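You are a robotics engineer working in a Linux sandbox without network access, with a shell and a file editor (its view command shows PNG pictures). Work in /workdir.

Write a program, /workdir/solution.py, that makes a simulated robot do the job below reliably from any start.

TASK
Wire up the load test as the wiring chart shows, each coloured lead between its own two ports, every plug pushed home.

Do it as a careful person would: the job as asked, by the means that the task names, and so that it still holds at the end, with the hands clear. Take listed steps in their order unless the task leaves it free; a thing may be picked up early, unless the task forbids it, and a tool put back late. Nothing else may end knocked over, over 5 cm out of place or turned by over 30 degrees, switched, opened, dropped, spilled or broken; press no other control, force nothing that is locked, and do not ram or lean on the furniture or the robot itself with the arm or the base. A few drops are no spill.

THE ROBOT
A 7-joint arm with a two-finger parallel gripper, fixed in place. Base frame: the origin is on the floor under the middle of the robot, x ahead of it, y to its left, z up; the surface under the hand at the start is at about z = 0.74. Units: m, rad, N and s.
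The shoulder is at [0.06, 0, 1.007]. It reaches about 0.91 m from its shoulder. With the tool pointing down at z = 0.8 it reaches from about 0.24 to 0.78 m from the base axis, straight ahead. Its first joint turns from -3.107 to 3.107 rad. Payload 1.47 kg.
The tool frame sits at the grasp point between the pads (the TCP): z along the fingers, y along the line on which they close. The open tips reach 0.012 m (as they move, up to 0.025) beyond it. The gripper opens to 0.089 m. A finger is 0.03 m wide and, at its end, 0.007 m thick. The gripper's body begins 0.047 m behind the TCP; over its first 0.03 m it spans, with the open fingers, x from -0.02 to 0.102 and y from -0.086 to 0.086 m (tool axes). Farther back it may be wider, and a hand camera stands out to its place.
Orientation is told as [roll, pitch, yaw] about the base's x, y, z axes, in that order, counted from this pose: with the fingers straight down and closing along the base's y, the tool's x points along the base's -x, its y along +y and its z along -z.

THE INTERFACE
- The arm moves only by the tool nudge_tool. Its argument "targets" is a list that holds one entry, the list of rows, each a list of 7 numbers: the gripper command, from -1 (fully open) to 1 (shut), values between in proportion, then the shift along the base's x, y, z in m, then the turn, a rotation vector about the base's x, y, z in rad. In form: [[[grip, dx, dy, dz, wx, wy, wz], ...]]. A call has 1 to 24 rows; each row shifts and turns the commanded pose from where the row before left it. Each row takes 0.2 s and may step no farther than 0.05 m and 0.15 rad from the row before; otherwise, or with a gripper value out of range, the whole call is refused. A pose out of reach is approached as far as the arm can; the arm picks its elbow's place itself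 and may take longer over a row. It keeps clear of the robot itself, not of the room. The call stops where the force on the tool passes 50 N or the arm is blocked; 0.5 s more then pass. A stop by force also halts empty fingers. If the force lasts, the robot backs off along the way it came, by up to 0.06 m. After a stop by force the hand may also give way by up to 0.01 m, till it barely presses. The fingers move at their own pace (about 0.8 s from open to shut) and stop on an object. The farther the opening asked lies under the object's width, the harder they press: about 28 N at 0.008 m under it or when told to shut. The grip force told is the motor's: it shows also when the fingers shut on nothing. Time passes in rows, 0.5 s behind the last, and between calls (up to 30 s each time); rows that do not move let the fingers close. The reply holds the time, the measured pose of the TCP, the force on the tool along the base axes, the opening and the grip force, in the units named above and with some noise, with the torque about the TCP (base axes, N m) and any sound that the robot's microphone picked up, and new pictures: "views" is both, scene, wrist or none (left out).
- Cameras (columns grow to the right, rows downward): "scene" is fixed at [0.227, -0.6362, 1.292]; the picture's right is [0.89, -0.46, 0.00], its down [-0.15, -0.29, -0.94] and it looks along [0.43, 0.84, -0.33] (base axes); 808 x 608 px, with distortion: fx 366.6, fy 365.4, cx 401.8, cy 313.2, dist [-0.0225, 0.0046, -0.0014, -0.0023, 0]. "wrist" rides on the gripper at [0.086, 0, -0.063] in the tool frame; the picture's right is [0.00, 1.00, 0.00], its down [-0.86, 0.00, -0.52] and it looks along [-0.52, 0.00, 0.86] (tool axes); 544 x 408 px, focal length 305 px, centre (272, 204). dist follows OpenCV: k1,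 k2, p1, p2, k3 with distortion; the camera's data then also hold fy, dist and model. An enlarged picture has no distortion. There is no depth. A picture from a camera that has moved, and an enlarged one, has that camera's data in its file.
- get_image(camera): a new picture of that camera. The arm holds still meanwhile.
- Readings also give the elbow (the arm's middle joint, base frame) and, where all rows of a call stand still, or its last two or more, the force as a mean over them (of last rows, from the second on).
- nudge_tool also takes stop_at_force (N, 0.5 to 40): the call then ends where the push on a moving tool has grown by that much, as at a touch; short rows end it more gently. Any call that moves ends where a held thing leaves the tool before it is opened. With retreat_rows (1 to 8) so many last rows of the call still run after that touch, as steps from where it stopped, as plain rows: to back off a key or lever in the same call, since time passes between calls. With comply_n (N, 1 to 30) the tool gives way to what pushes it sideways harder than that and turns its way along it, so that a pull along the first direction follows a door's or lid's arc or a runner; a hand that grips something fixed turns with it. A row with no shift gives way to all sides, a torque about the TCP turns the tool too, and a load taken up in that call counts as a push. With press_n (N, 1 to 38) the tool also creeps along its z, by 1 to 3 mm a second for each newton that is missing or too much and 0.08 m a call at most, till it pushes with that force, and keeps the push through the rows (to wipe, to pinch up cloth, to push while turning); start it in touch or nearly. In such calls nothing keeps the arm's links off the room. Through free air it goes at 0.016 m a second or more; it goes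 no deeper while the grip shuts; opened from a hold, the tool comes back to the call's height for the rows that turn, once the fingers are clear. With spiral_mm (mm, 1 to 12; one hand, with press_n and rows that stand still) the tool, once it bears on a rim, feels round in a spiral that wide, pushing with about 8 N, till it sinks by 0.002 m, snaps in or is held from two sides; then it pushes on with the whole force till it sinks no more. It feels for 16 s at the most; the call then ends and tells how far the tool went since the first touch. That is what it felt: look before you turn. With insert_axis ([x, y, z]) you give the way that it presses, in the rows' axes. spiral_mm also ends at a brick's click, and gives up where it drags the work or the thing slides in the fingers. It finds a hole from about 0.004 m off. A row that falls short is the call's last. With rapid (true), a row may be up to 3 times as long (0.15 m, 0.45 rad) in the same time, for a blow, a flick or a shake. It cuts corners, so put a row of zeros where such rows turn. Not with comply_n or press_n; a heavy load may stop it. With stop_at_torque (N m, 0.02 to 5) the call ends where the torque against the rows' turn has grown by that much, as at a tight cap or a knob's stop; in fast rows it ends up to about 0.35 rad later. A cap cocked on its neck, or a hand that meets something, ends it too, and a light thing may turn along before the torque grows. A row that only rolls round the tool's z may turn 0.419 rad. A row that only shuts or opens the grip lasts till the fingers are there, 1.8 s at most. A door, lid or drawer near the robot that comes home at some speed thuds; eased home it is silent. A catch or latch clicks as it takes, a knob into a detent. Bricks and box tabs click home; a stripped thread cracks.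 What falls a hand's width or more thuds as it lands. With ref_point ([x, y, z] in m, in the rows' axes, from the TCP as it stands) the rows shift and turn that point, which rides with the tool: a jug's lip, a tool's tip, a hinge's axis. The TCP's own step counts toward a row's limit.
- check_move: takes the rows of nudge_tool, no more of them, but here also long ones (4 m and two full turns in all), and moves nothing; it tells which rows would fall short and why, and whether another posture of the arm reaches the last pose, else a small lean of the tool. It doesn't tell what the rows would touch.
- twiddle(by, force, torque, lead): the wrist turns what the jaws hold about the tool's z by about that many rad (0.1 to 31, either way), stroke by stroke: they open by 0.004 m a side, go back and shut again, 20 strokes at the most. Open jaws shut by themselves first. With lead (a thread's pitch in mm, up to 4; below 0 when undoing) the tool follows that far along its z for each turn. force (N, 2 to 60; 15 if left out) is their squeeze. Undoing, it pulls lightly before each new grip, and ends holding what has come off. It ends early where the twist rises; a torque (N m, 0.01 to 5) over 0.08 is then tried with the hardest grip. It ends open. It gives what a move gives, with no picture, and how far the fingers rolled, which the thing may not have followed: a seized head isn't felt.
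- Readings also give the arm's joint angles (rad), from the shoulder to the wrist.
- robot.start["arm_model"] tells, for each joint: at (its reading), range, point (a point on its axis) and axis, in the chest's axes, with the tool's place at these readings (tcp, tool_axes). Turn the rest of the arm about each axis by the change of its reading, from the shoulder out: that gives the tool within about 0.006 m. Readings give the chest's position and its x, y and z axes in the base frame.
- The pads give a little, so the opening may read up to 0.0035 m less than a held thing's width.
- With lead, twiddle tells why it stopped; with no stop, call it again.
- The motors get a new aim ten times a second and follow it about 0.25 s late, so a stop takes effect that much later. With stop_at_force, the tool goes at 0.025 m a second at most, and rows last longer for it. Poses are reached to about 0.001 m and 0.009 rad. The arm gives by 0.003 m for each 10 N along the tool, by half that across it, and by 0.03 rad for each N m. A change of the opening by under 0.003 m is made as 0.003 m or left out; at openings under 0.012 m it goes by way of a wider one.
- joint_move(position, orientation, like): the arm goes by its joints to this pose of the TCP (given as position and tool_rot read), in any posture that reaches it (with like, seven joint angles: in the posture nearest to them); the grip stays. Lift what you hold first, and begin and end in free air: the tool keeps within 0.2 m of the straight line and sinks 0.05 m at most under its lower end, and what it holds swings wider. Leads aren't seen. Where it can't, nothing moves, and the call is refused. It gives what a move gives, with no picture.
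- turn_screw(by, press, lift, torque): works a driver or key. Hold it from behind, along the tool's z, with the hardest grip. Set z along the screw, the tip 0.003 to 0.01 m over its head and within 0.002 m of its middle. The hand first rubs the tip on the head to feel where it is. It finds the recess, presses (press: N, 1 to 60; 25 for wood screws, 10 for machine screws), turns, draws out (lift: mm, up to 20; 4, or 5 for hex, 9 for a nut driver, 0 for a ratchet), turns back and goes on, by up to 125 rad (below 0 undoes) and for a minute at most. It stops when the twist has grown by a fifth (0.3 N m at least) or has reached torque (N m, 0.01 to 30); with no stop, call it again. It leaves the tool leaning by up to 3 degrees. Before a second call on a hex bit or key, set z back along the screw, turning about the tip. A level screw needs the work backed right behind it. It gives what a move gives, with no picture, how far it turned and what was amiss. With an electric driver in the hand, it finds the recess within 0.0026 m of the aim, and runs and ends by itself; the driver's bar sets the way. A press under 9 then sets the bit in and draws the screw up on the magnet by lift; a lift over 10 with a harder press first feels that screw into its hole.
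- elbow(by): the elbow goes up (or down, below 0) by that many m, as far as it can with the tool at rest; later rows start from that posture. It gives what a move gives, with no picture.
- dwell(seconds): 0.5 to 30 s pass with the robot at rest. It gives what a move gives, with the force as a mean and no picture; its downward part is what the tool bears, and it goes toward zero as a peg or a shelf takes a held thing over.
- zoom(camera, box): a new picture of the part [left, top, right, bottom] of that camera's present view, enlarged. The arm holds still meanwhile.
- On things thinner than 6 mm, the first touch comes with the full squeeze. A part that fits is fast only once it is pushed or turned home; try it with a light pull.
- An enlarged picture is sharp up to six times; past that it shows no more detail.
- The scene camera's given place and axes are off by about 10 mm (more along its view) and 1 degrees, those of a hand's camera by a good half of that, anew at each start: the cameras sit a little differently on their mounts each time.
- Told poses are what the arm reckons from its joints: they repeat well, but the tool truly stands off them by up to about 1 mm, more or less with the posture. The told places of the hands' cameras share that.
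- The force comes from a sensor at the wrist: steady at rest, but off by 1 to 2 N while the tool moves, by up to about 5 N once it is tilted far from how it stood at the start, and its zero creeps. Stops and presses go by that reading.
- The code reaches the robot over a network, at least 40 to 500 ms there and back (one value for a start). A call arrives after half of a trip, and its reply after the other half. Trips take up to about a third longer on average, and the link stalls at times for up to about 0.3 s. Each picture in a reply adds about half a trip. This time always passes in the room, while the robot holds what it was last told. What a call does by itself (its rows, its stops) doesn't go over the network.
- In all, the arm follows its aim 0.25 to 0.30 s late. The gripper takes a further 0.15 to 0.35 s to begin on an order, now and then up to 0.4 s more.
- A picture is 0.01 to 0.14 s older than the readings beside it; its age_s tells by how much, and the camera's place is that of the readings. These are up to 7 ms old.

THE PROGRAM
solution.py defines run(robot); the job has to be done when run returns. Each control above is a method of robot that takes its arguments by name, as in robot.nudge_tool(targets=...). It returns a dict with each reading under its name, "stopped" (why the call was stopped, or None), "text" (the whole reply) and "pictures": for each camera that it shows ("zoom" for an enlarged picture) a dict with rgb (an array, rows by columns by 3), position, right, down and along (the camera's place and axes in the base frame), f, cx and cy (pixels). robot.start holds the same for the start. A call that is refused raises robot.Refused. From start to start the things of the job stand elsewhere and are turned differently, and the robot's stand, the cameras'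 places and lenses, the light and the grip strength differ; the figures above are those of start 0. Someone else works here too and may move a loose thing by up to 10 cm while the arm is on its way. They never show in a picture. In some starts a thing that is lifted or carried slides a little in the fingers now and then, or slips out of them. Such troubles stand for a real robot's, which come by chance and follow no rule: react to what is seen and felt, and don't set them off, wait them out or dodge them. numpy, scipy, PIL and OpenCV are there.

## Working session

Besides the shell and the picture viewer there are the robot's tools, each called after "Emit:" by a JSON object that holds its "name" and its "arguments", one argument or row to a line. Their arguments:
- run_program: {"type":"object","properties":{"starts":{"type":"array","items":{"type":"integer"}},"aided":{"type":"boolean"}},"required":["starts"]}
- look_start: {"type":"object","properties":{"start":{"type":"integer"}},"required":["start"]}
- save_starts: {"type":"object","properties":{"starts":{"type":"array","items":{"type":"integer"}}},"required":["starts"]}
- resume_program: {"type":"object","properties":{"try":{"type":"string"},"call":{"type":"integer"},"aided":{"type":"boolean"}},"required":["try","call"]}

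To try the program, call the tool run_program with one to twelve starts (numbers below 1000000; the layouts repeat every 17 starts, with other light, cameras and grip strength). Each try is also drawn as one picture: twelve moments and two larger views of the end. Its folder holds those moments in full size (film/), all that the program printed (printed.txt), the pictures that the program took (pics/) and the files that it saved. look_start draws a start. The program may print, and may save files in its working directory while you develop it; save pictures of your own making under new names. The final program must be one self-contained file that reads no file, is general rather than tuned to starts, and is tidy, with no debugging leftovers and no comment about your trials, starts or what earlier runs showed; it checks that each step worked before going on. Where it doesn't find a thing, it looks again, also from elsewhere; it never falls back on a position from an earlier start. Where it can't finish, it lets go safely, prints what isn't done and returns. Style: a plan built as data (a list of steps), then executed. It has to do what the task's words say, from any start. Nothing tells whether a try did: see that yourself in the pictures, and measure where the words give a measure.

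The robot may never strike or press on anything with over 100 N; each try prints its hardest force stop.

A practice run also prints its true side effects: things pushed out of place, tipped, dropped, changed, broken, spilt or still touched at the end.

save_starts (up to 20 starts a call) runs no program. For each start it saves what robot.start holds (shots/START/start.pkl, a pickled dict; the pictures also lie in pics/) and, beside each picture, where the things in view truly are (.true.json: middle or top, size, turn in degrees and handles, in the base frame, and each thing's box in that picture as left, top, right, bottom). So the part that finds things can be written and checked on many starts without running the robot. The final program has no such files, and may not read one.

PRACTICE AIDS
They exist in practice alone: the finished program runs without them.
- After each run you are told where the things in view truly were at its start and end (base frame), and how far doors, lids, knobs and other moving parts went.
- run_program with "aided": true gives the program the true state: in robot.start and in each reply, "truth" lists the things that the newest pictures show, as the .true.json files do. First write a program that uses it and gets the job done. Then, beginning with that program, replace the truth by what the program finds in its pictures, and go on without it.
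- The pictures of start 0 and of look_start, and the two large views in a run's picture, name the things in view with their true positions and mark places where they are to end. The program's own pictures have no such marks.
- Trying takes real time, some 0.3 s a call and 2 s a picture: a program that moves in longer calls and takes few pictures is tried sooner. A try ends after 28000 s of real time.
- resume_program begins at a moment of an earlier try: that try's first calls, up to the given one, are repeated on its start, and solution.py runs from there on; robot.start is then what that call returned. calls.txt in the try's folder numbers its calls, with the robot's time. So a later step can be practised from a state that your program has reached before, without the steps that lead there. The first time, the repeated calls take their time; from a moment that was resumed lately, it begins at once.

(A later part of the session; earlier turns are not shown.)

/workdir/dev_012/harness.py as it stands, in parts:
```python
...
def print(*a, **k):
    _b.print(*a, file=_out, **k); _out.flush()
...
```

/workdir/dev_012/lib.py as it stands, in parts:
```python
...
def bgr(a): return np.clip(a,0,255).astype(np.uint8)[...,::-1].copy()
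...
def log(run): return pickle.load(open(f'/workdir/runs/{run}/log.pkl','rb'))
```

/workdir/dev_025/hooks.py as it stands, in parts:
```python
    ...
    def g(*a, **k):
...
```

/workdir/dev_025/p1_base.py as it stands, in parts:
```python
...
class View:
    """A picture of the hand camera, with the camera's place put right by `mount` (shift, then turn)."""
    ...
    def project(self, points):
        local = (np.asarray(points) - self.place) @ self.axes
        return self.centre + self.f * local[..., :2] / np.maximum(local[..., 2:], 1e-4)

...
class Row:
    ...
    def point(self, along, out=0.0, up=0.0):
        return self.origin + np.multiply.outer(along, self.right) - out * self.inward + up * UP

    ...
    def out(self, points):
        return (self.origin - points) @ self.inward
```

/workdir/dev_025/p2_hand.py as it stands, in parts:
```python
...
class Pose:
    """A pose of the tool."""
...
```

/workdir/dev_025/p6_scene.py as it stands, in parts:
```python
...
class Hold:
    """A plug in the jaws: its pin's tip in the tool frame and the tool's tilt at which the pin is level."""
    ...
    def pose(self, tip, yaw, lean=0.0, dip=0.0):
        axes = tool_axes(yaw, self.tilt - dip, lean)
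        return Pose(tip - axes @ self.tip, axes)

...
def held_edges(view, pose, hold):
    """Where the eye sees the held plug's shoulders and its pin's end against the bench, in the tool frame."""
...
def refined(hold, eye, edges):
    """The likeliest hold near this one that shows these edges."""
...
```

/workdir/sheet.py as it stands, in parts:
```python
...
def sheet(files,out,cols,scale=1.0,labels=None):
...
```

```bash
cd /workdir && cat > dev/t32.py <<'E'
import re,glob,pickle,numpy as np
rows=[]
for d in sorted(glob.glob('runs/0[12]*_start*')):
    if d[5:8] not in ('012','016','025'): continue
    L=pickle.load(open(d+'/log.pkl','rb')); T=open(d+'/out.txt').read().split('\n')
    n=0; cur={}
    for l in T:
        m=re.match(r'\s+\[(\d+)\]',l)
        if m:
            n=int(m[1])
            if 'joint angles' in L[n][2]: r=L[n][2]
            continue
        def post():
            q=r['joint angles']; p=r['position']; return round((q[0]-np.arctan2(p[1],p[0]-.06)+np.pi)%(2*np.pi)-np.pi,2),q[1],q[2]
        if l.startswith('STEP'): cur={'run':d[5:],'n':n}
        if l.startswith('>> measure'): cur['moved']=float(l.split()[-1]); cur['pm']=post()
        if l.startswith('>> grasped'): cur['dz']=float(l.split()[3]); cur['pg']=post()
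        if l.startswith('>> port') and 'match' not in cur:
            s=l.split(); cur['r'],cur['u'],cur['match']=float(s[3]),float(s[5]),float(s[7]); cur['pp']=post(); rows.append(cur)
        if l.startswith('>> pushed') and 'd' not in cur: cur['d']=l.split()[-1]
print(len(rows))
for c in sorted(rows,key=lambda c:-max(abs(c['pp'][0]),abs(c.get('pg',[0])[0])))[:45]: print(c)
E
python dev/t32.py | cut -c1-230
```

```text
425
{'run': '016_start46', 'n': 279, 'moved': 0.4, 'pm': (np.float64(-1.96), -0.428, 1.958), 'dz': 0.4, 'pg': (np.float64(-2.16), -0.534, 2.196), 'r': 0.1, 'u': -0.2, 'match': 0.74, 'pp': (np.float64(-2.35), -0.731, 2.218), 'd': '17.2
{'run': '025_start59', 'n': 847, 'moved': 0.5, 'pm': (np.float64(1.74), -0.532, -1.78), 'dz': 1.0, 'pg': (np.float64(1.89), -0.686, -1.969), 'r': -0.1, 'u': 0.2, 'match': 0.72, 'pp': (np.float64(2.34), -0.801, -2.154), 'd': '16.2'
{'run': '016_start40', 'n': 549, 'moved': 0.3, 'pm': (np.float64(0.66), -0.22, -0.721), 'dz': 0.3, 'pg': (np.float64(1.78), -0.164, -1.895), 'r': 0.2, 'u': 0.3, 'match': 0.72, 'pp': (np.float64(2.33), -0.808, -2.135), 'd': '18.1'}
{'run': '012_start29', 'n': 316, 'moved': 1.0, 'pm': (np.float64(-1.92), -0.436, 1.922), 'dz': -2.6, 'pg': (np.float64(-2.13), -0.546, 2.176), 'r': 0.2, 'u': -1.0, 'match': 0.67, 'pp': (np.float64(-2.32), -0.717, 2.201), 'd': '4.6
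{'run': '012_start23', 'n': 233, 'moved': 3.7, 'pm': (np.float64(1.78), -0.813, -1.728), 'dz': -0.3, 'pg': (np.float64(1.89), -0.874, -1.899), 'r': 0.0, 'u': -0.7, 'match': 0.7, 'pp': (np.float64(2.29), -0.848, -2.08), 'd': '17.8'
{'run': '016_start47', 'n': 700, 'moved': 1.7, 'pm': (np.float64(-1.91), -0.428, 1.927), 'dz': 0.6, 'pg': (np.float64(-2.06), -0.586, 2.119), 'r': 0.4, 'u': 0.1, 'match': 0.74, 'pp': (np.float64(-2.28), -0.56, 2.22), 'd': '16.7'}
{'run': '016_start47', 'n': 431, 'moved': 0.3, 'pm': (np.float64(1.89), -0.396, -1.92), 'dz': 0.5, 'pg': (np.float64(2.07), -0.543, -2.143), 'r': 0.0, 'u': -0.1, 'match': 0.73, 'pp': (np.float64(2.24), -0.635, -2.159), 'd': '16.4'
{'run': '012_start27', 'n': 351, 'moved': 0.4, 'pm': (np.float64(-2.0), -0.328, 2.018), 'dz': 1.2, 'pg': (np.float64(-2.22), -0.457, 2.278), 'r': 0.3, 'u': -1.1, 'match': 0.74, 'pp': (np.float64(-2.11), -0.452, 2.131), 'd': '15.5'
{'run': '012_start27', 'n': 258, 'moved': 1.1, 'pm': (np.float64(1.77), -0.33, -1.822), 'dz': 1.5, 'pg': (np.float64(1.97), -0.532, -2.068), 'r': -0.2, 'u': -0.9, 'match': 0.75, 'pp': (np.float64(2.21), -0.592, -2.149), 'd': '15.2
{'run': '025_start64', 'n': 634, 'moved': 1.4, 'pm': (np.float64(1.89), -0.576, -1.894), 'dz': 1.0, 'pg': (np.float64(2.02), -0.7, -2.058), 'r': -0.3, 'u': 0.0, 'match': 0.77, 'pp': (np.float64(2.21), -0.665, -2.108), 'd': '16.5'}
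{'run': '025_start61', 'n': 345, 'moved': 6.0, 'pm': (np.float64(1.77), -0.323, -1.812), 'dz': -2.4, 'pg': (np.float64(1.95), -0.518, -2.059), 'r': 0.0, 'u': 0.0, 'match': 0.14, 'pp': (np.float64(2.2), -0.571, -2.143)}
{'run': '012_start25', 'n': 444, 'moved': 0.7, 'pm': (np.float64(-0.66), -0.168, 0.695), 'dz': 0.3, 'pg': (np.float64(-1.72), -0.372, 1.869), 'r': -0.2, 'u': 0.0, 'match': 0.76, 'pp': (np.float64(-2.16), -0.559, 2.117), 'd': '18.0
{'run': '012_start27', 'n': 169, 'moved': 1.3, 'pm': (np.float64(-1.68), -0.29, 1.723), 'dz': 1.1, 'pg': (np.float64(-2.03), -0.412, 2.126), 'r': 0.4, 'u': -1.0, 'match': 0.77, 'pp': (np.float64(-2.15), -0.457, 2.154), 'd': '16.3'
{'run': '012_start27', 'n': 304, 'moved': 1.0, 'pm': (np.float64(1.71), -0.712, -1.696), 'dz': 1.7, 'pg': (np.float64(1.86), -0.768, -1.908), 'r': -0.1, 'u': -0.3, 'match': 0.76, 'pp': (np.float64(2.14), -0.749, -2.019), 'd': '16.
{'run': '025_start61', 'n': 454, 'moved': 5.8, 'pm': (np.float64(1.7), -0.764, -1.676), 'dz': -2.6, 'pg': (np.float64(1.83), -0.808, -1.881), 'r': 0.0, 'u': 0.0, 'match': 0.14, 'pp': (np.float64(2.13), -0.766, -1.998), 'd': '-5.7'
{'run': '016_start40', 'n': 339, 'moved': 0.2, 'pm': (np.float64(1.86), -0.443, -1.89), 'dz': 0.3, 'pg': (np.float64(2.0), -0.62, -2.068), 'r': 0.2, 'u': 0.3, 'match': 0.71, 'pp': (np.float64(2.11), -0.583, -2.068), 'd': '19.1'}
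{'run': '016_start48', 'n': 111, 'moved': 0.9, 'pm': (np.float64(1.73), -0.787, -1.689), 'dz': 0.4, 'pg': (np.float64(1.85), -0.845, -1.881), 'r': 0.1, 'u': -0.4, 'match': 0.69, 'pp': (np.float64(2.11), -0.82, -1.972), 'd': '18.2'
{'run': '012_start31', 'n': 82, 'moved': 2.3, 'pm': (np.float64(1.72), -0.84, -1.677), 'dz': 1.1, 'pg': (np.float64(1.84), -0.874, -1.864), 'r': 0.1, 'u': -0.3, 'match': 0.7, 'pp': (np.float64(2.09), -0.862, -1.944), 'd': '16.7'}
{'run': '012_start31', 'n': 169, 'moved': 1.3, 'pm': (np.float64(-1.81), -0.764, 1.747), 'dz': 0.8, 'pg': (np.float64(-1.93), -0.826, 1.92), 'r': -0.0, 'u': -0.5, 'match': 0.74, 'pp': (np.float64(-2.08), -0.867, 1.93), 'd': '14.4'
{'run': '016_start48', 'n': 226, 'moved': 0.7, 'pm': (np.float64(-1.81), -0.768, 1.738), 'dz': 0.3, 'pg': (np.float64(-1.92), -0.831, 1.918), 'r': 0.2, 'u': -0.2, 'match': 0.75, 'pp': (np.float64(-2.07), -0.867, 1.922), 'd': '16.3
{'run': '025_start64', 'n': 731, 'moved': 1.2, 'pm': (np.float64(1.63), -0.648, -1.656), 'dz': 1.1, 'pg': (np.float64(1.82), -0.691, -1.909), 'r': -0.3, 'u': -0.1, 'match': 0.77, 'pp': (np.float64(1.92), -0.724, -1.885), 'd': '16.
{'run': '025_start64', 'n': 454, 'moved': 0.3, 'pm': (np.float64(0.39), -0.07, -0.368), 'dz': 0.8, 'pg': (np.float64(0.38), 0.115, -0.358), 'r': -0.4, 'u': 0.1, 'match': 0.74, 'pp': (np.float64(1.87), -0.798, -1.824), 'd': '17.0'}
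{'run': '025_start57', 'n': 626, 'moved': 0.4, 'pm': (np.float64(-0.65), -0.213, 0.688), 'dz': 0.5, 'pg': (np.float64(-0.73), 0.038, 0.716), 'r': 0.1, 'u': -1.1, 'match': 0.77, 'pp': (np.float64(-1.86), -0.915, 1.766), 'd': '15.2'
{'run': '016_start40', 'n': 225, 'moved': 2.5, 'pm': (np.float64(-0.17), -0.086, 0.162), 'dz': 0.1, 'pg': (np.float64(-0.16), 0.101, 0.157), 'r': -0.1, 'u': 0.6, 'match': 0.73, 'pp': (np.float64(-1.83), -0.955, 1.735), 'd': '19.2'
{'run': '012_start31', 'n': 522, 'moved': 2.4, 'pm': (np.float64(1.43), 1.049, -1.538), 'dz': 0.6, 'pg': (np.float64(1.36), 1.093, -1.384), 'r': 0.1, 'u': -0.7, 'match': 0.72, 'pp': (np.float64(1.04), 1.018, -1.288), 'd': '16.6'}
{'run': '016_start45', 'n': 336, 'moved': 0.5, 'pm': (np.float64(1.31), 1.682, -1.777), 'dz': 0.6, 'pg': (np.float64(1.35), 1.719, -1.635), 'r': -0.5, 'u': -0.6, 'match': 0.76, 'pp': (np.float64(1.13), 1.695, -1.731), 'd': '17.0'}
{'run': '025_start57', 'n': 685, 'moved': 1.2, 'pm': (np.float64(-1.43), 0.941, 1.496), 'dz': 2.4, 'pg': (np.float64(-1.35), 0.974, 1.333), 'r': 0.1, 'u': -0.7, 'match': 0.77, 'pp': (np.float64(-0.87), 0.902, 1.114)}
{'run': '016_start37', 'n': 512, 'moved': 1.1, 'pm': (np.float64(-1.33), 1.489, 1.689), 'dz': 0.2, 'pg': (np.float64(-1.34), 1.529, 1.557), 'r': 0.3, 'u': -0.4, 'match': 0.7, 'pp': (np.float64(-1.14), 1.491, 1.613), 'd': '16.6'}
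{'run': '012_start23', 'n': 475, 'moved': 0.7, 'pm': (np.float64(1.51), 0.661, -1.499), 'dz': 0.1, 'pg': (np.float64(1.33), 0.7, -1.246), 'r': -0.3, 'u': -0.6, 'match': 0.58, 'pp': (np.float64(1.26), 0.71, -1.272), 'd': '18.8'}
{'run': '016_start48', 'n': 684, 'moved': 0.6, 'pm': (np.float64(1.42), 0.766, -1.442), 'dz': 0.5, 'pg': (np.float64(1.28), 0.815, -1.241), 'r': -0.1, 'u': -0.1, 'match': 0.76, 'pp': (np.float64(0.97), 0.827, -1.124), 'd': '17.5'}
{'run': '016_start37', 'n': 456, 'moved': 0.5, 'pm': (np.float64(-1.28), 1.285, 1.597), 'dz': 0.4, 'pg': (np.float64(-1.26), 1.332, 1.471), 'r': 0.3, 'u': -0.4, 'match': 0.72, 'pp': (np.float64(-0.98), 1.318, 1.468), 'd': '16.2'}
{'run': '012_start21', 'n': 125, 'moved': 0.6, 'pm': (np.float64(-1.29), 1.206, 1.538), 'dz': 0.1, 'pg': (np.float64(-1.25), 1.269, 1.419), 'r': 0.0, 'u': -0.1, 'match': 0.76, 'pp': (np.float64(-0.97), 1.201, 1.379), 'd': '16.8'}
{'run': '012_start21', 'n': 169, 'moved': 0.4, 'pm': (np.float64(-1.22), 1.325, 1.595), 'dz': 0.2, 'pg': (np.float64(-1.21), 1.375, 1.478), 'r': -0.0, 'u': -0.1, 'match': 0.75, 'pp': (np.float64(-1.13), 1.386, 1.552), 'd': '14.7'}
{'run': '016_start45', 'n': 664, 'moved': 2.1, 'pm': (np.float64(1.16), 1.728, -1.796), 'dz': 0.9, 'pg': (np.float64(1.2), 1.724, -1.651), 'r': -0.5, 'u': -0.3, 'match': 0.76, 'pp': (np.float64(1.11), 1.707, -1.744), 'd': '16.5'}
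{'run': '016_start45', 'n': 455, 'moved': 0.8, 'pm': (np.float64(1.15), 1.733, -1.798), 'dz': 0.9, 'pg': (np.float64(1.19), 1.724, -1.649), 'r': -0.2, 'u': -0.3, 'match': 0.72, 'pp': (np.float64(1.11), 1.651, -1.714), 'd': '16.0'}
{'run': '012_start30', 'n': 490, 'moved': 0.4, 'pm': (np.float64(-1.3), 0.712, 1.342), 'dz': 0.1, 'pg': (np.float64(-1.16), 0.773, 1.152), 'r': -0.3, 'u': -0.3, 'match': 0.73, 'pp': (np.float64(-1.18), 0.681, 1.227), 'd': '17.8'}
{'run': '012_start18', 'n': 210, 'moved': 0.3, 'pm': (np.float64(-1.2), 0.93, 1.405), 'dz': 0.7, 'pg': (np.float64(-1.14), 1.0, 1.276), 'r': -0.2, 'u': -0.3, 'match': 0.75, 'pp': (np.float64(-1.11), 1.107, 1.363), 'd': '16.5'}
{'run': '012_start28', 'n': 415, 'moved': 2.3, 'pm': (np.float64(1.11), 1.724, -1.798), 'dz': 1.3, 'pg': (np.float64(1.14), 1.71, -1.651), 'r': 0.3, 'u': 0.9, 'match': 0.71, 'pp': (np.float64(0.98), 1.613, -1.7), 'd': '18.8'}
{'run': '012_start18', 'n': 167, 'moved': 0.9, 'pm': (np.float64(-1.12), 1.094, 1.435), 'dz': 0.4, 'pg': (np.float64(-1.08), 1.159, 1.328), 'r': -0.0, 'u': -0.3, 'match': 0.71, 'pp': (np.float64(-1.13), 1.227, 1.445), 'd': '17.6'}
{'run': '012_start30', 'n': 558, 'moved': 0.7, 'pm': (np.float64(-1.4), 0.098, 1.374), 'dz': -0.3, 'pg': (np.float64(-0.96), 0.312, 0.871), 'r': -0.2, 'u': -0.2, 'match': 0.75, 'pp': (np.float64(-1.13), 0.534, 1.112), 'd': '17.5'}
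{'run': '025_start57', 'n': 566, 'moved': 0.6, 'pm': (np.float64(-0.5), 0.194, 0.476), 'dz': 0.9, 'pg': (np.float64(-0.44), 0.337, 0.401), 'r': -0.3, 'u': -0.6, 'match': 0.8, 'pp': (np.float64(1.11), 0.665, -1.136), 'd': '16.3'}
{'run': '012_start18', 'n': 122, 'moved': 1.3, 'pm': (np.float64(-1.16), 1.004, 1.398), 'dz': 0.4, 'pg': (np.float64(-1.1), 1.054, 1.267), 'r': -0.3, 'u': -0.2, 'match': 0.73, 'pp': (np.float64(-0.94), 1.1, 1.283), 'd': '16.9'}
{'run': '012_start32', 'n': 694, 'moved': 1.0, 'pm': (np.float64(-1.27), 0.564, 1.276), 'dz': 1.1, 'pg': (np.float64(-1.1), 0.642, 1.058), 'r': -0.1, 'u': 0.1, 'match': 0.75, 'pp': (np.float64(-0.82), 0.792, 0.981), 'd': '16.2'}
{'run': '016_start37', 'n': 401, 'moved': 0.3, 'pm': (np.float64(-1.13), 1.189, 1.475), 'dz': 0.4, 'pg': (np.float64(-1.1), 1.25, 1.37), 'r': 0.4, 'u': -0.4, 'match': 0.65, 'pp': (np.float64(-1.02), 1.208, 1.405), 'd': '15.7'}
{'run': '012_start27', 'n': 638, 'moved': 1.6, 'pm': (np.float64(0.11), 0.117, -0.091), 'dz': 1.6, 'pg': (np.float64(0.11), 0.264, -0.099), 'r': 0.7, 'u': -0.1, 'match': 0.77, 'pp': (np.float64(-1.09), 0.99, 1.271), 'd': '15.9'}
```

```bash
cd /workdir && cat >> dev/t32.py <<'E'
print('----')
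for c in rows:
    if c['match']<0.62 or abs(c['u'])>1.8 or abs(c['r'])>1.5: print({k:v for k,v in c.items() if k not in('pm','pg','pp')},c['pp'][0])
E
python dev/t32.py | sed -n '/----/,$p' | cut -c1-200; for r in 012 016 025; do python dev/rep.py $(ls runs | grep ^$r) | grep -E ' I[01] | U ' | cut -c1-250; done; cat dev/rep.py
```

```text
----
{'run': '012_start23', 'n': 330, 'moved': 0.5, 'dz': -0.0, 'r': -0.3, 'u': -0.6, 'match': 0.6, 'd': '17.9'} 0.28
{'run': '012_start23', 'n': 475, 'moved': 0.7, 'dz': 0.1, 'r': -0.3, 'u': -0.6, 'match': 0.58, 'd': '18.8'} 1.26
{'run': '012_start27', 'n': 78, 'moved': 1.2, 'dz': 1.8, 'r': -0.2, 'u': -0.2, 'match': 0.58, 'd': '15.8'} -0.15
{'run': '012_start29', 'n': 47, 'moved': 2.5, 'dz': -0.2, 'r': 0.4, 'u': 2.4, 'match': 0.69, 'd': '21.5'} -0.41
{'run': '012_start29', 'n': 224, 'moved': 4.0, 'dz': 0.1, 'r': -0.0, 'u': 3.0, 'match': 0.54, 'd': '23.1'} -0.04
{'run': '012_start29', 'n': 423, 'moved': 5.2, 'dz': 0.3, 'r': -0.5, 'u': 2.0, 'match': 0.72, 'd': '22.2'} 0.57
{'run': '012_start29', 'n': 472, 'moved': 3.4, 'dz': 0.3, 'r': -0.0, 'u': 2.5, 'match': 0.7, 'd': '21.5'} 0.15
{'run': '016_start50', 'n': 723, 'moved': 3.1, 'dz': 0.5, 'r': 0.0, 'u': -0.4, 'match': 0.54, 'd': '14.7'} -0.48
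{'run': '025_start53', 'n': 406, 'moved': 0.6, 'dz': -1.0, 'r': -0.2, 'u': -0.1, 'match': 0.6, 'd': '17.2'} 0.03
{'run': '025_start57', 'n': 736, 'moved': 0.9, 'dz': 0.9, 'r': -0.2, 'u': -0.5, 'match': 0.47, 'd': '25.6'} 0.86
{'run': '025_start61', 'n': 345, 'moved': 6.0, 'dz': -2.4, 'r': 0.0, 'u': 0.0, 'match': 0.14} 2.2
{'run': '025_start61', 'n': 454, 'moved': 5.8, 'dz': -2.6, 'r': 0.0, 'u': 0.0, 'match': 0.14, 'd': '-5.7'} 2.13
{'run': '025_start61', 'n': 685, 'moved': 2.6, 'dz': 0.1, 'r': -0.9, 'u': -2.0, 'match': 0.78, 'd': '15.5'} 0.85
ora8  #525 (666,158,0) y-57 m0.11 dz4.1 t8 o12.4 I2 [0.8,0.2,1.6] 2.1 P-0.1,-0.3,0.76 U fr10 F44 d23.5 r0.4 u-4.9 S fr0 F23 d17.4 r0.6 u0.6
ora10 #174 (787,48,0) y10 m0.03 dz0.2 t8 o12.4 I2 [1.2,0.6,-0.4] -1.0 P-0.1,-0.6,0.74 U fr0 F17 d-0.8 r-0.3 u-0.8 I2 [-1.3,0.6,0.9] 1.7 P-0.5,-0.8,0.69 S fr6 F21 d19.0 r0.1 u-1.2
red2  #729  U fr24 F42 d23.8 r0.5 u-2.9
ora10 #393 (723,179,0) y-7 m0.09 dz-0.5 t8 o12.4 I2 [-0.8,0.6,-0.0] 0.2 P-0.7,-1.4,0.75 U fr0 F15 d0.4 r-0.3 u-0.5 I2 [-0.4,-0.4,-0.2] -0.2 P-0.6,-1.3,0.76 S fr6 F18 d17.4 r0.3 u-0.7
ora8  #694  U fr0 F44 d23.1 r-0.3 u-2.3
blu11 #317 (559,137,0) y-1 m0.03 dz-2.6 t8 o12.3 I2 [-1.9,-0.2,-0.0] 0.4 P0.2,-1.0,0.67 U fr0 F16 d4.6 r1.2 u-0.4 I2 [-0.8,-0.4,-0.2] -0.0 P0.1,-1.1,0.67 S fr5 F16 d19.2 r-0.3 u-0.8
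red0  #348 (192,142,0) y-12 m0.02 dz3.9 t8 o11.6 I2 [2.1,-1.4,-0.3] -0.9 P0.0,-0.4,0.77 U fr2 F2 d8.1 r0.7 u0.7 the plug is not in the jaws
red0  #580  U fr0 F41 d23.7 r-0.3 u-4.3
gre4  #601  U fr0 F44 d23.7 r0.1 u-3.7
ora10 #725 (712,184,0) y-68 m0.07 dz0.7 t8 o12.3 I2 [1.1,-0.2,0.1] -0.2 P0.5,-0.9,0.75 U fr0 F14 d-0.0 r-0.3 u-0.4 I2 [-0.0,0.2,-0.1] -0.1 P0.5,-0.9,0.74 S fr3 F9 d16.0 r-0.1 u-0.3 G1.5
yel1  #862  U fr0 F46 d24.4 r-0.4 u-2.8 G1.5
yel1  #886  U fr0 F45 d24.2 r-0.1 u-2.8 G1.5
ora8  #737 (706,58,0) y17 m0.08 dz0.9 t8 o12.3 I1 [-2.6,-0.2,-1.8] -1.7 P-0.2,-0.5,0.47 U fr9 F42 d25.6 r0.8 u-10.1 the plug is not in the jaws
gre7  #2666  U fr40 F40 d12.4 r0.0 u-5.3 G17.5
gre7  #2695  U fr35 F41 d13.6 r0.0 u-4.2 G17.5
gre7  #2723  U fr40 F42 d11.7 r0.1 u-4.7 G17.5
gre7  #2752  U fr40 F40 d10.1 r-0.0 u-4.5 G17.5
ora8  #693 (553,93,0) y-16 m0.07 dz1.0 t8 o12.5 I2 [1.8,-0.4,1.5] 1.6 P-0.1,-0.2,0.74 U fr14 F14 d6.4 r-0.1 u-2.4 shift [446,26] -0 -> [446,79] 0 putdown dz2.2 the lead did not follow
bla3  #455 (408,94,0) y9 m0.04 dz-2.6 t8 o12.4 I2 [0.3,0.0,0.2] 0.1 P0.0,0.0,0.14 U fr0 F18 d-5.7 r-0.6 u-1.3 I2 [-0.5,0.0,-0.5] -0.6 P0.0,0.0,0.17 U fr0 F19 d2.1 r-0.2 u-0.5 I2 [0.1,0.0,0.2] 0.3 P0.0,0.0,0.16 U fr0 F22 d1.5 r-0.8 u1.2 I2 [-0.2,-0.6,
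gre4  #113 (292,128,0) y-29 m0.02 dz0.9 t8 o12.5 I2 [1.6,0.6,0.3] 0.0 P0.0,-0.4,0.74 U fr0 F16 d0.6 r-0.6 u-0.7 I2 [0.0,-0.2,0.0] 0.0 P-0.0,-0.2,0.74 S fr4 F12 d16.6 r0.2 u-0.5 G0.0
blu11 #306 (586,97,0) y18 m0.03 dz0.7 t8 o12.7 I2 [3.0,1.0,-0.9] -2.1 P-0.2,-0.4,0.77 U fr0 F14 d-0.7 r0.0 u-0.1 I2 [0.3,-0.2,0.4] 0.5 P-0.1,-0.3,0.75 S fr6 F19 d17.1 r-0.3 u-1.7 G0.5
ora10 #380 (692,201,0) y-22 m0.05 dz0.8 t8 o12.5 I2 [1.4,0.4,-0.1] -0.5 P-0.3,-0.3,0.77 U fr0 F18 d0.6 r0.1 u-0.5 I2 [0.3,0.4,0.6] 0.8 P-0.2,-0.4,0.77 S fr5 F12 d16.8 r-0.2 u-0.5 G0.5
yel5  #935 (36,156,0) y14 m0.04 landed 12.0 dz8.4 landed 24.0 dz11.9 dz1.6 dz1.6 t8 o12.7 I1 [5.7,0.0,3.0] 3.0 shift [321,53] -0 -> [321,80] 0 putdown dz1.6 the lead did not follow
import sys,re
only='-f' in sys.argv
for run in [a for a in sys.argv[1:] if a[0]!='-']:
    txt=open(f'/workdir/runs/{run}/out.txt').read()
    print('==',run,'steps',txt.count('STEP '),'shifts',txt.count(') shift '),*re.findall(r'SEATED .*|Stopped.*|Not done.*|NOTHING SEEN|^\w*Error.*|^\S*Trouble.*',txt,re.M)[-2:],*re.findall(r'real \d+',txt))
    for blk in txt.split('STEP ')[1:]:
        L=blk.split('\n'); g=re.match(r"\('(\w+)', (\d+)\) (\w+) (\S+)",L[0]); o=f'{g.group(1)[:3]}{g.group(2)}'.ljust(6)
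        c=re.search(r'\[(\d+)\]',blk); o+=f'#{c.group(1)} ' if c else ''; odd=g.group(3)!='plug_in'
        P=[]
        for l in L:
            if l.startswith('>> measure'):
                g=re.search(r'\[(\S+), (\S+), (\S+)\] yaw (\S+) misfit (\S+) moved (\S+)',l); o+=f'({float(g.group(1)):.0f},{float(g.group(2)):.0f},{float(g.group(3)):.0f}) y{g.group(4)} m{g.group(5)}'
            if l.startswith('>> grasped'):
                g=re.search(r'dz (\S+) .* tilt (\S+) open (\S+)',l); o+=f' dz{g.group(1)} t{float(g.group(2)):.0f} o{float(g.group(3))*1e3:.1f}'
            if l.startswith('>> inspect'): o+=' I'+l[11:].replace(', ',','); odd|='U' in o[-60:] and o.count(' I')>1
            if l.startswith('>> port'):
                g=re.search(r'r (\S+) u (\S+) match (\S+)',l); o+=' P%s,%s,%s'%g.groups()
            if l.startswith('>> push '): P.append([float(x) for x in re.search(r'd (\S+) r (\S+) u (\S+)  F (\S+) r (\S+) u (\S+)',l).groups()])
            if l.startswith('>> pushed'):
                fr=[p[3] for p in P if 5<p[0]<11]
                o+=f' {"S" if "True" in l else "U"} fr{max(fr,default=0):.0f} F{max(p[3] for p in P):.0f} d{P[-1][0]} r{P[-1][1]} u{P[-1][2]}'; P=[]; odd|='True' not in l
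            if l.startswith(('>> landed','>> brushed')): o+=l[2:]; odd=True
            if l.startswith('>> gap') and ' G' not in o: o+=' G'+l.split()[-1]
            if l.startswith('>> touch') and odd: o+=' dz'+l[9:]
            if l.startswith('>> shift'): o+=' '+re.sub(r'\.\d\b','',l[3:]).replace(', ',',') if l.startswith('>> shift ') else l[11:]
        tr=[l.split(') ',1)[-1][:60] for l in L if l.startswith('TROUBLE')]
        if tr or odd or not only: print(o,*tr)
```

```bash
cd /workdir && cat > dev/t33.py <<'E'
exec(open('dev/lib2.py').read())
ims=[]
for run,call in [a.split(':') for a in sys.argv[1:]]:
    L=log(run); E=pickle.load(open(f'runs/{run}/events.pkl','rb')); m=E[0][2]['mount']
    e=[x for x in E if x[0]=='inspect' and x[1]>int(call)][0]; i=e[1]-1; e=e[2]
    v=View(L[i][2]['pictures']['zoom'],m); pose=Pose(e['place'],e['axes']); hold=Hold(e['tip'],e['tilt'])
    edges=held_edges(v,pose,hold); eye=(v.place-pose.place)@pose.axes
    print(run,i,np.round(np.array(edges)*1000,1).tolist(),hold)
    im=bgr(v.rgb)
    for q in edges: cv2.circle(im,tuple(v.project(pose.point(q)).round().astype(int).tolist()),3,(255,0,255),-1)
    cv2.circle(im,tuple(v.project(pose.point(hold.tip)).round().astype(int).tolist()),3,(0,255,255),-1)
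    ims.append(im[::-1,::-1].copy())
    if run.endswith('57') and len(edges)==1:
        for al in (0.012,0.016,0.02,0.024):
            q=hold.tip*[1,0,1]+al*hold.axis; r=refined(hold,eye,[edges[0],q]); print(al,407-v.project(pose.point(q))[1],r.tip*1000,np.degrees(r.tilt))
sheet(ims,'v/a.png',3,1)
E
python dev/rep.py $(ls runs | grep ^025) | grep -E '^==| I1' | cut -c1-60 | grep -B1 I1; python dev/t33.py 025_start57:737 025_start57:875 $(for r in $(ls runs | grep ^025); do python dev/rep.py $r | grep -q 'yel5  #935' && echo $r:935; done)
```

```text
== 025_start57 steps 83 shifts 65 Not done, or not confirmed
ora8  #737 (706,58,0) y17 m0.08 dz0.9 t8 o12.3 I1 [-2.6,-0.2
025_start57 754 [[-37.6, -0.2, 25.6]] Hold(tip=array([-0.03901842,  0.        ,  0.02575241]), tilt=np.float64(0.145))
0.012 122.69987575259114 [-40.8130134    0.          22.38779065] 3.9833393566852653
0.016 111.77243503298496 [-39.43754457   0.          19.99567612] 0.1622710418079067
0.02 101.21401204640227 [-38.01066399   0.          17.68861273] -3.4332814470535222
0.024 91.00622467822416 [-36.55236754   0.          15.47131764] -6.822798608441165
025_start57 892 [[-34.6, -0.2, 23.9], [-40.0, -0.2, 25.4]] Hold(tip=array([-0.03687044, -0.        ,  0.0245696 ]), tilt=np.float64(0.26656989061617425))
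025_start64 960 [[-19.9, 0.0, 23.9]] Hold(tip=array([-0.03927111,  0.        ,  0.02667888]), tilt=np.float64(0.14099433903758143))
```

View /workdir/v/a.png

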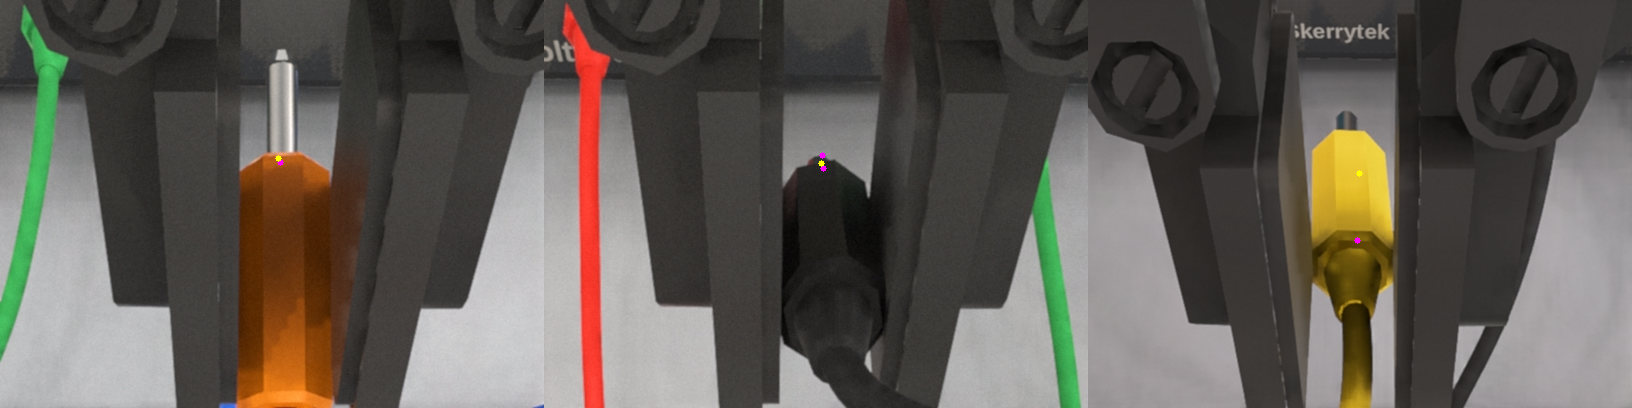

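```bash
cd /workdir && grep '>> scene' runs/025_start57/out.txt | tail -66 | cut -c1-80 | awk '{$1="";$2="";print}' | head -45 | paste - - - ; python - <<'E'
import re,glob,numpy as np
m=[]
for f in glob.glob('runs/0[12][256]_start*/out.txt'):
    if '025_start57' in f: continue
    for l in open(f):
        if l.startswith('>> scene'): m+=[float(x) for x in re.findall(r"\('\w+', -?\d+, -?\d+, ([\d.]+)",l)]
m=np.array(m); print(len(m),np.histogram(m,[0,.05,.1,.15,.2,.25,.3,.36])[0])
E
```

```text
  2 + 10 [('ora', 422, 26, 0.04, 113), ('bla', 195, 90, 0.02, 2)]	  2 + 10 [('ora', 422, 26, 0.03, 112), ('bla', 195, 94, 0.04, 3)]	  1 + 11 [('ora', 422, 26, 0.03, 110)]
  1 + 11 [('ora', 596, 17, 0.33, 53)]	  1 + 11 [('ora', 488, 124, 0.3, 64)]	  1 + 11 [('ora', 512, 157, 0.28, 35)]
  0 + 11 []	  1 + 11 [('ora', 512, 81, 0.29, 131)]	  1 + 11 [('ora', 546, 132, 0.29, 20)]
  0 + 11 []	  0 + 11 []	  1 + 11 [('ora', 456, 63, 0.03, 59)]
  1 + 11 [('ora', 443, 66, 0.06, 31)]	  1 + 11 [('ora', 440, 67, 0.08, 26)]	  1 + 11 [('ora', 450, 64, 0.08, 48)]
  1 + 11 [('ora', 451, 67, 0.08, 70)]	  1 + 11 [('ora', 428, 64, 0.05, 19)]	  1 + 11 [('ora', 432, 62, 0.05, 25)]
  1 + 11 [('ora', 432, 61, 0.05, 27)]	  1 + 11 [('ora', 437, 65, 0.07, 36)]	  1 + 11 [('ora', 434, 62, 0.07, 33)]
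  1 + 11 [('ora', 425, 59, 0.04, 3)]	  1 + 11 [('ora', 425, 58, 0.05, 9)]	  1 + 11 [('ora', 424, 60, 0.08, 14)]
  1 + 11 [('ora', 419, 55, 0.05, 95)]	  1 + 11 [('ora', 425, 65, 0.06, 20)]	  1 + 11 [('ora', 412, 60, 0.06, 109)]
  1 + 11 [('ora', 415, 61, 0.04, 96)]	  1 + 11 [('ora', 416, 61, 0.04, 87)]	  1 + 11 [('ora', 417, 58, 0.04, 86)]
  1 + 11 [('ora', 415, 56, 0.05, 108)]	  1 + 11 [('ora', 415, 58, 0.04, 92)]	  1 + 11 [('ora', 414, 58, 0.04, 93)]
  1 + 11 [('ora', 423, 58, 0.02, 38)]	  1 + 11 [('ora', 409, 53, 0.04, 149)]	  1 + 11 [('ora', 408, 52, 0.05, 158)]
  1 + 11 [('ora', 402, 48, 0.04, 175)]	  1 + 11 [('ora', 403, 51, 0.04, 162)]	  1 + 11 [('ora', 403, 51, 0.05, 159)]
  1 + 11 [('ora', 397, 45, 0.06, 176)]	  1 + 11 [('ora', 397, 48, 0.05, 157)]	  1 + 11 [('ora', 415, 66, 0.04, 73)]
  1 + 11 [('ora', 415, 67, 0.03, 66)]	  1 + 11 [('ora', 415, 66, 0.04, 71)]	  1 + 11 [('ora', 415, 66, 0.04, 69)]
3107 [2086  832  146   30    9    4    0]
```

```bash
cd /workdir && cat > dev/t34.py <<'E'
import pickle,glob,numpy as np
out=[]
for d in sorted(glob.glob('runs/025_start*')):
    L=pickle.load(open(d+'/log.pkl','rb'))
    idle=None
    for i,(n,k,r) in enumerate(L):
        if n=='get_image' and 'mean force' in L[i-1][2]: idle=np.array(L[i-1][2]['mean force'])
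        if n=='nudge_tool' and len(k['targets'][0])==1 and k['targets'][0][0]==[-1.0,0,0,0,0,0,0]:
            f=np.array(r['contact_force'])-idle; g=np.array(L[i-1][2]['contact_force'])-idle
            out.append((round(float(np.linalg.norm(f[:2])),1),round(float(np.linalg.norm(g[:2])),1),d[-2:],i,np.round(f,1).tolist(),r['opening']))
out.sort(reverse=True); print(len(out)); [print(o) for o in out[:14]]
print(np.percentile([o[0] for o in out],[50,90,97]))
print(sorted([o[1] for o in out])[-12:])
E
python dev/t34.py
```

```text
245
(29.2, 6.4, '62', 856, [27.8, 9.0, -11.4], 0.084)
(14.7, 3.5, '55', 547, [14.3, -3.4, -7.6], 0.0864)
(10.7, 2.3, '64', 809, [7.7, -7.5, -5.0], 0.0827)
(8.2, 1.8, '59', 826, [6.2, -5.3, -4.2], 0.0871)
(5.3, 1.2, '60', 1011, [3.5, 4.0, -3.0], 0.0879)
(4.9, 4.8, '57', 1907, [2.4, -4.2, -2.4], 0.0878)
(1.4, 1.4, '57', 2069, [1.4, -0.3, -0.9], 0.0886)
(1.3, 1.3, '57', 2103, [1.3, -0.3, -0.4], 0.0889)
(1.2, 0.6, '57', 1580, [1.1, -0.5, -0.5], 0.0886)
(1.1, 0.3, '57', 1644, [0.9, -0.7, -0.7], 0.0889)
(1.0, 0.8, '58', 761, [-0.6, 0.8, 0.1], 0.0888)
(0.9, 0.9, '57', 2789, [0.8, -0.2, -0.5], 0.0889)
(0.9, 0.8, '61', 976, [0.3, 0.8, 0.1], 0.0888)
(0.9, 0.8, '55', 882, [0.8, -0.4, -0.1], 0.0888)
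[0.3   0.7   1.268]
[1.2, 1.3, 1.4, 1.8, 2.3, 2.5, 2.9, 3.5, 3.7, 4.1, 4.8, 6.4]
```

```bash
cd /workdir && awk '/\[650\]/{f=1} f{print} /\[663\]/{exit}' runs/025_start61/out.txt | cut -c1-330; grep -l 'passed its limit' runs/0[12]*/out.txt; grep -h 'passed its limit' runs/01[26]*/out.txt | cut -c1-300
```

```text
   [650] t=1160.0 nudge [ 2.5 -0.1  0.1]  -> [0.5721, 0.2198, 0.8098] [0.0, -0.035, 0.004] F[-4.5, -1.3, 1.4] o0.0128 g27.8 q7=-2.594 ez=1.2431  mean force: [-4.48, -1.28, 1.34]
>> push d 2.3 r -0.3 u 0.7  F 3.9 r 0.6 u 1.8 
   [651] t=1161.6 nudge [ 2.5 -0.1  0.4]  -> [0.5732, 0.2197, 0.81] [-0.002, -0.032, 0.004] F[-8.5, -1.8, 3.4] o0.0128 g28.3 q7=-2.594 ez=1.2421  mean force: [-8.12, -1.89, 3.12]
>> push d 3.4 r -0.1 u 0.7  F 7.6 r 1.2 u 3.6 
   [652] t=1163.0 nudge [ 2.5 -0.2  0.7]  -> [0.5743, 0.2196, 0.8101] [-0.002, -0.028, 0.006] F[-10.3, -1.8, 3.2] o0.0128 g27.6 q7=-2.597 ez=1.2409  mean force: [-10.33, -1.95, 3.21]
>> push d 4.4 r -0.1 u 0.7  F 9.8 r 1.3 u 3.6 
   [653] t=1164.3 nudge [ 2.5 -0.3  0.7]  -> [0.5782, 0.2195, 0.81] [0.0, -0.03, 0.004] F[-6.9, -1.2, 1.0] o0.0128 g28.0 q7=-2.599 ez=1.2391  mean force: [-7.01, -1.35, 1.17]
>> push d 8.3 r 0.0 u 0.7  F 6.5 r 0.7 u 1.6 
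   [654] t=1165.8 nudge [ 3.5 -0.1  0.3]  -> [0.5793, 0.2197, 0.8102] [-0.002, -0.025, 0.005] F[-12.9, -2.0, 3.5] o0.0128 g27.9 q7=-2.602 ez=1.2382  mean force: [-12.25, -1.97, 3.02]
>> push d 9.3 r -0.2 u 0.7  F 11.7 r 1.3 u 3.5 
   [655] t=1167.2 nudge [ 3.5 -0.3  0.7]  -> [0.5802, 0.2198, 0.8102] [-0.005, -0.023, 0.002] F[-17.9, -2.2, 4.6] o0.0128 g28.2 q7=-2.597 ez=1.2369  mean force: [-17.23, -1.98, 4.33]
>> push d 10.2 r -0.1 u 0.6  F 16.7 r 1.3 u 4.8 
   [656] t=1168.6 nudge [ 3.5 -0.3  1. ]  -> [0.581, 0.22, 0.8103] [-0.007, -0.017, 0.0] F[-22.0, -3.2, 5.0] o0.0128 g27.9 q7=-2.599 ez=1.2359  mean force: [-21.57, -2.85, 4.87]
>> push d 10.8 r -0.2 u 0.5  F 21.0 r 2.2 u 5.3 
   [657] t=1170.0 nudge [ 3.5 -0.4  1.1]  -> [0.5831, 0.2197, 0.8101] [-0.007, -0.009, 0.005] F[-23.3, -2.8, 4.3] o0.0128 g27.8 q7=-2.608 ez=1.234  mean force: [-23.76, -3.05, 4.57]
>> push d 12.8 r -0.1 u -0.0  F 23.2 r 2.4 u 5.0 
   [658] t=1171.4 nudge [ 3.5 -0.5  1. ]  -> [0.5858, 0.2199, 0.8096] [-0.007, -0.026, 0.003] F[-31.1, -3.3, 0.1] o0.0128 g27.7 q7=-2.599 ez=1.2341  mean force: [-26.85, -2.41, 3.22] heard: snap
>> push d 15.8 r -0.2 u 0.1  F 26.3 r 1.8 u 3.7 snap
   [659] t=1172.3 nudge [-12.2   2.2  -5.2]  -> [0.586, 0.2198, 0.8095] [-0.001, -0.033, 0.0] F[1.9, 0.6, -2.9] o0.0124 g27.6 q7=-2.595 ez=1.236 stopped in row 1: the force on the tool passed its limit at 50 N (the readings are from after the stop); the commanded pose is now the measured one stops so far: 1, the hardest at 50 N
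>> pushed True 15.8
   [660] t=1173.8 nudge [0. 0. 0.]  -> [0.5861, 0.2197, 0.8097] [-0.003, -0.03, 0.0] F[-0.6, -0.4, 0.0] o0.0204 g0.0 q7=-2.597 ez=1.235  mean force: [-0.94, -0.45, 0.09] stops so far: 1, the hardest at 50 N
   [661] t=1175.9 nudge [-12.7   0.   30. ] {'stop_at_force': 7.0} -> [0.5737, 0.2197, 0.8389] [-0.003, -0.03, 0.002] F[-0.6, -0.4, -0.2] o0.0204 g0.0 q7=-2.602 ez=1.2501  stops so far: 1, the hardest at 50 N
   [662] t=1178.5 nudge [-38.2   0.1  21.1] {'stop_at_force': 7.0} -> [0.5354, 0.2199, 0.8601] [-0.003, -0.03, 0.0] F[-0.3, -0.4, 0.0] o0.0204 g0.2 q7=-2.595 ez=1.2719  stops so far: 1, the hardest at 50 N
   [663] t=1180.8 nudge [0. 0. 0.]  -> [0.5355, 0.2199, 0.8601] [-0.003, -0.03, 0.0] F[-0.4, -0.5, 0.0] o0.0888 g0.0 q7=-2.595 ez=1.2719  mean force: [-0.35, -0.47, -0.02] stops so far: 1, the hardest at 50 N
runs/016_start45/out.txt
runs/025_start55/out.txt
runs/025_start60/out.txt
runs/025_start61/out.txt
runs/025_start62/out.txt
   [1115] t=1778.4 nudge [-260.5  179.7  124.2]  -> [0.1992, 0.5052, 0.9323] [0.035, 0.066, 1.548] F[-6.7, 1.5, 4.0] o0.0889 g0.1 q7=2.946 ez=1.2751 stopped in row 7: the force on the tool passed its limit at 63 N (the readings are from after the stop); the commanded pose is now the measured one sto
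```

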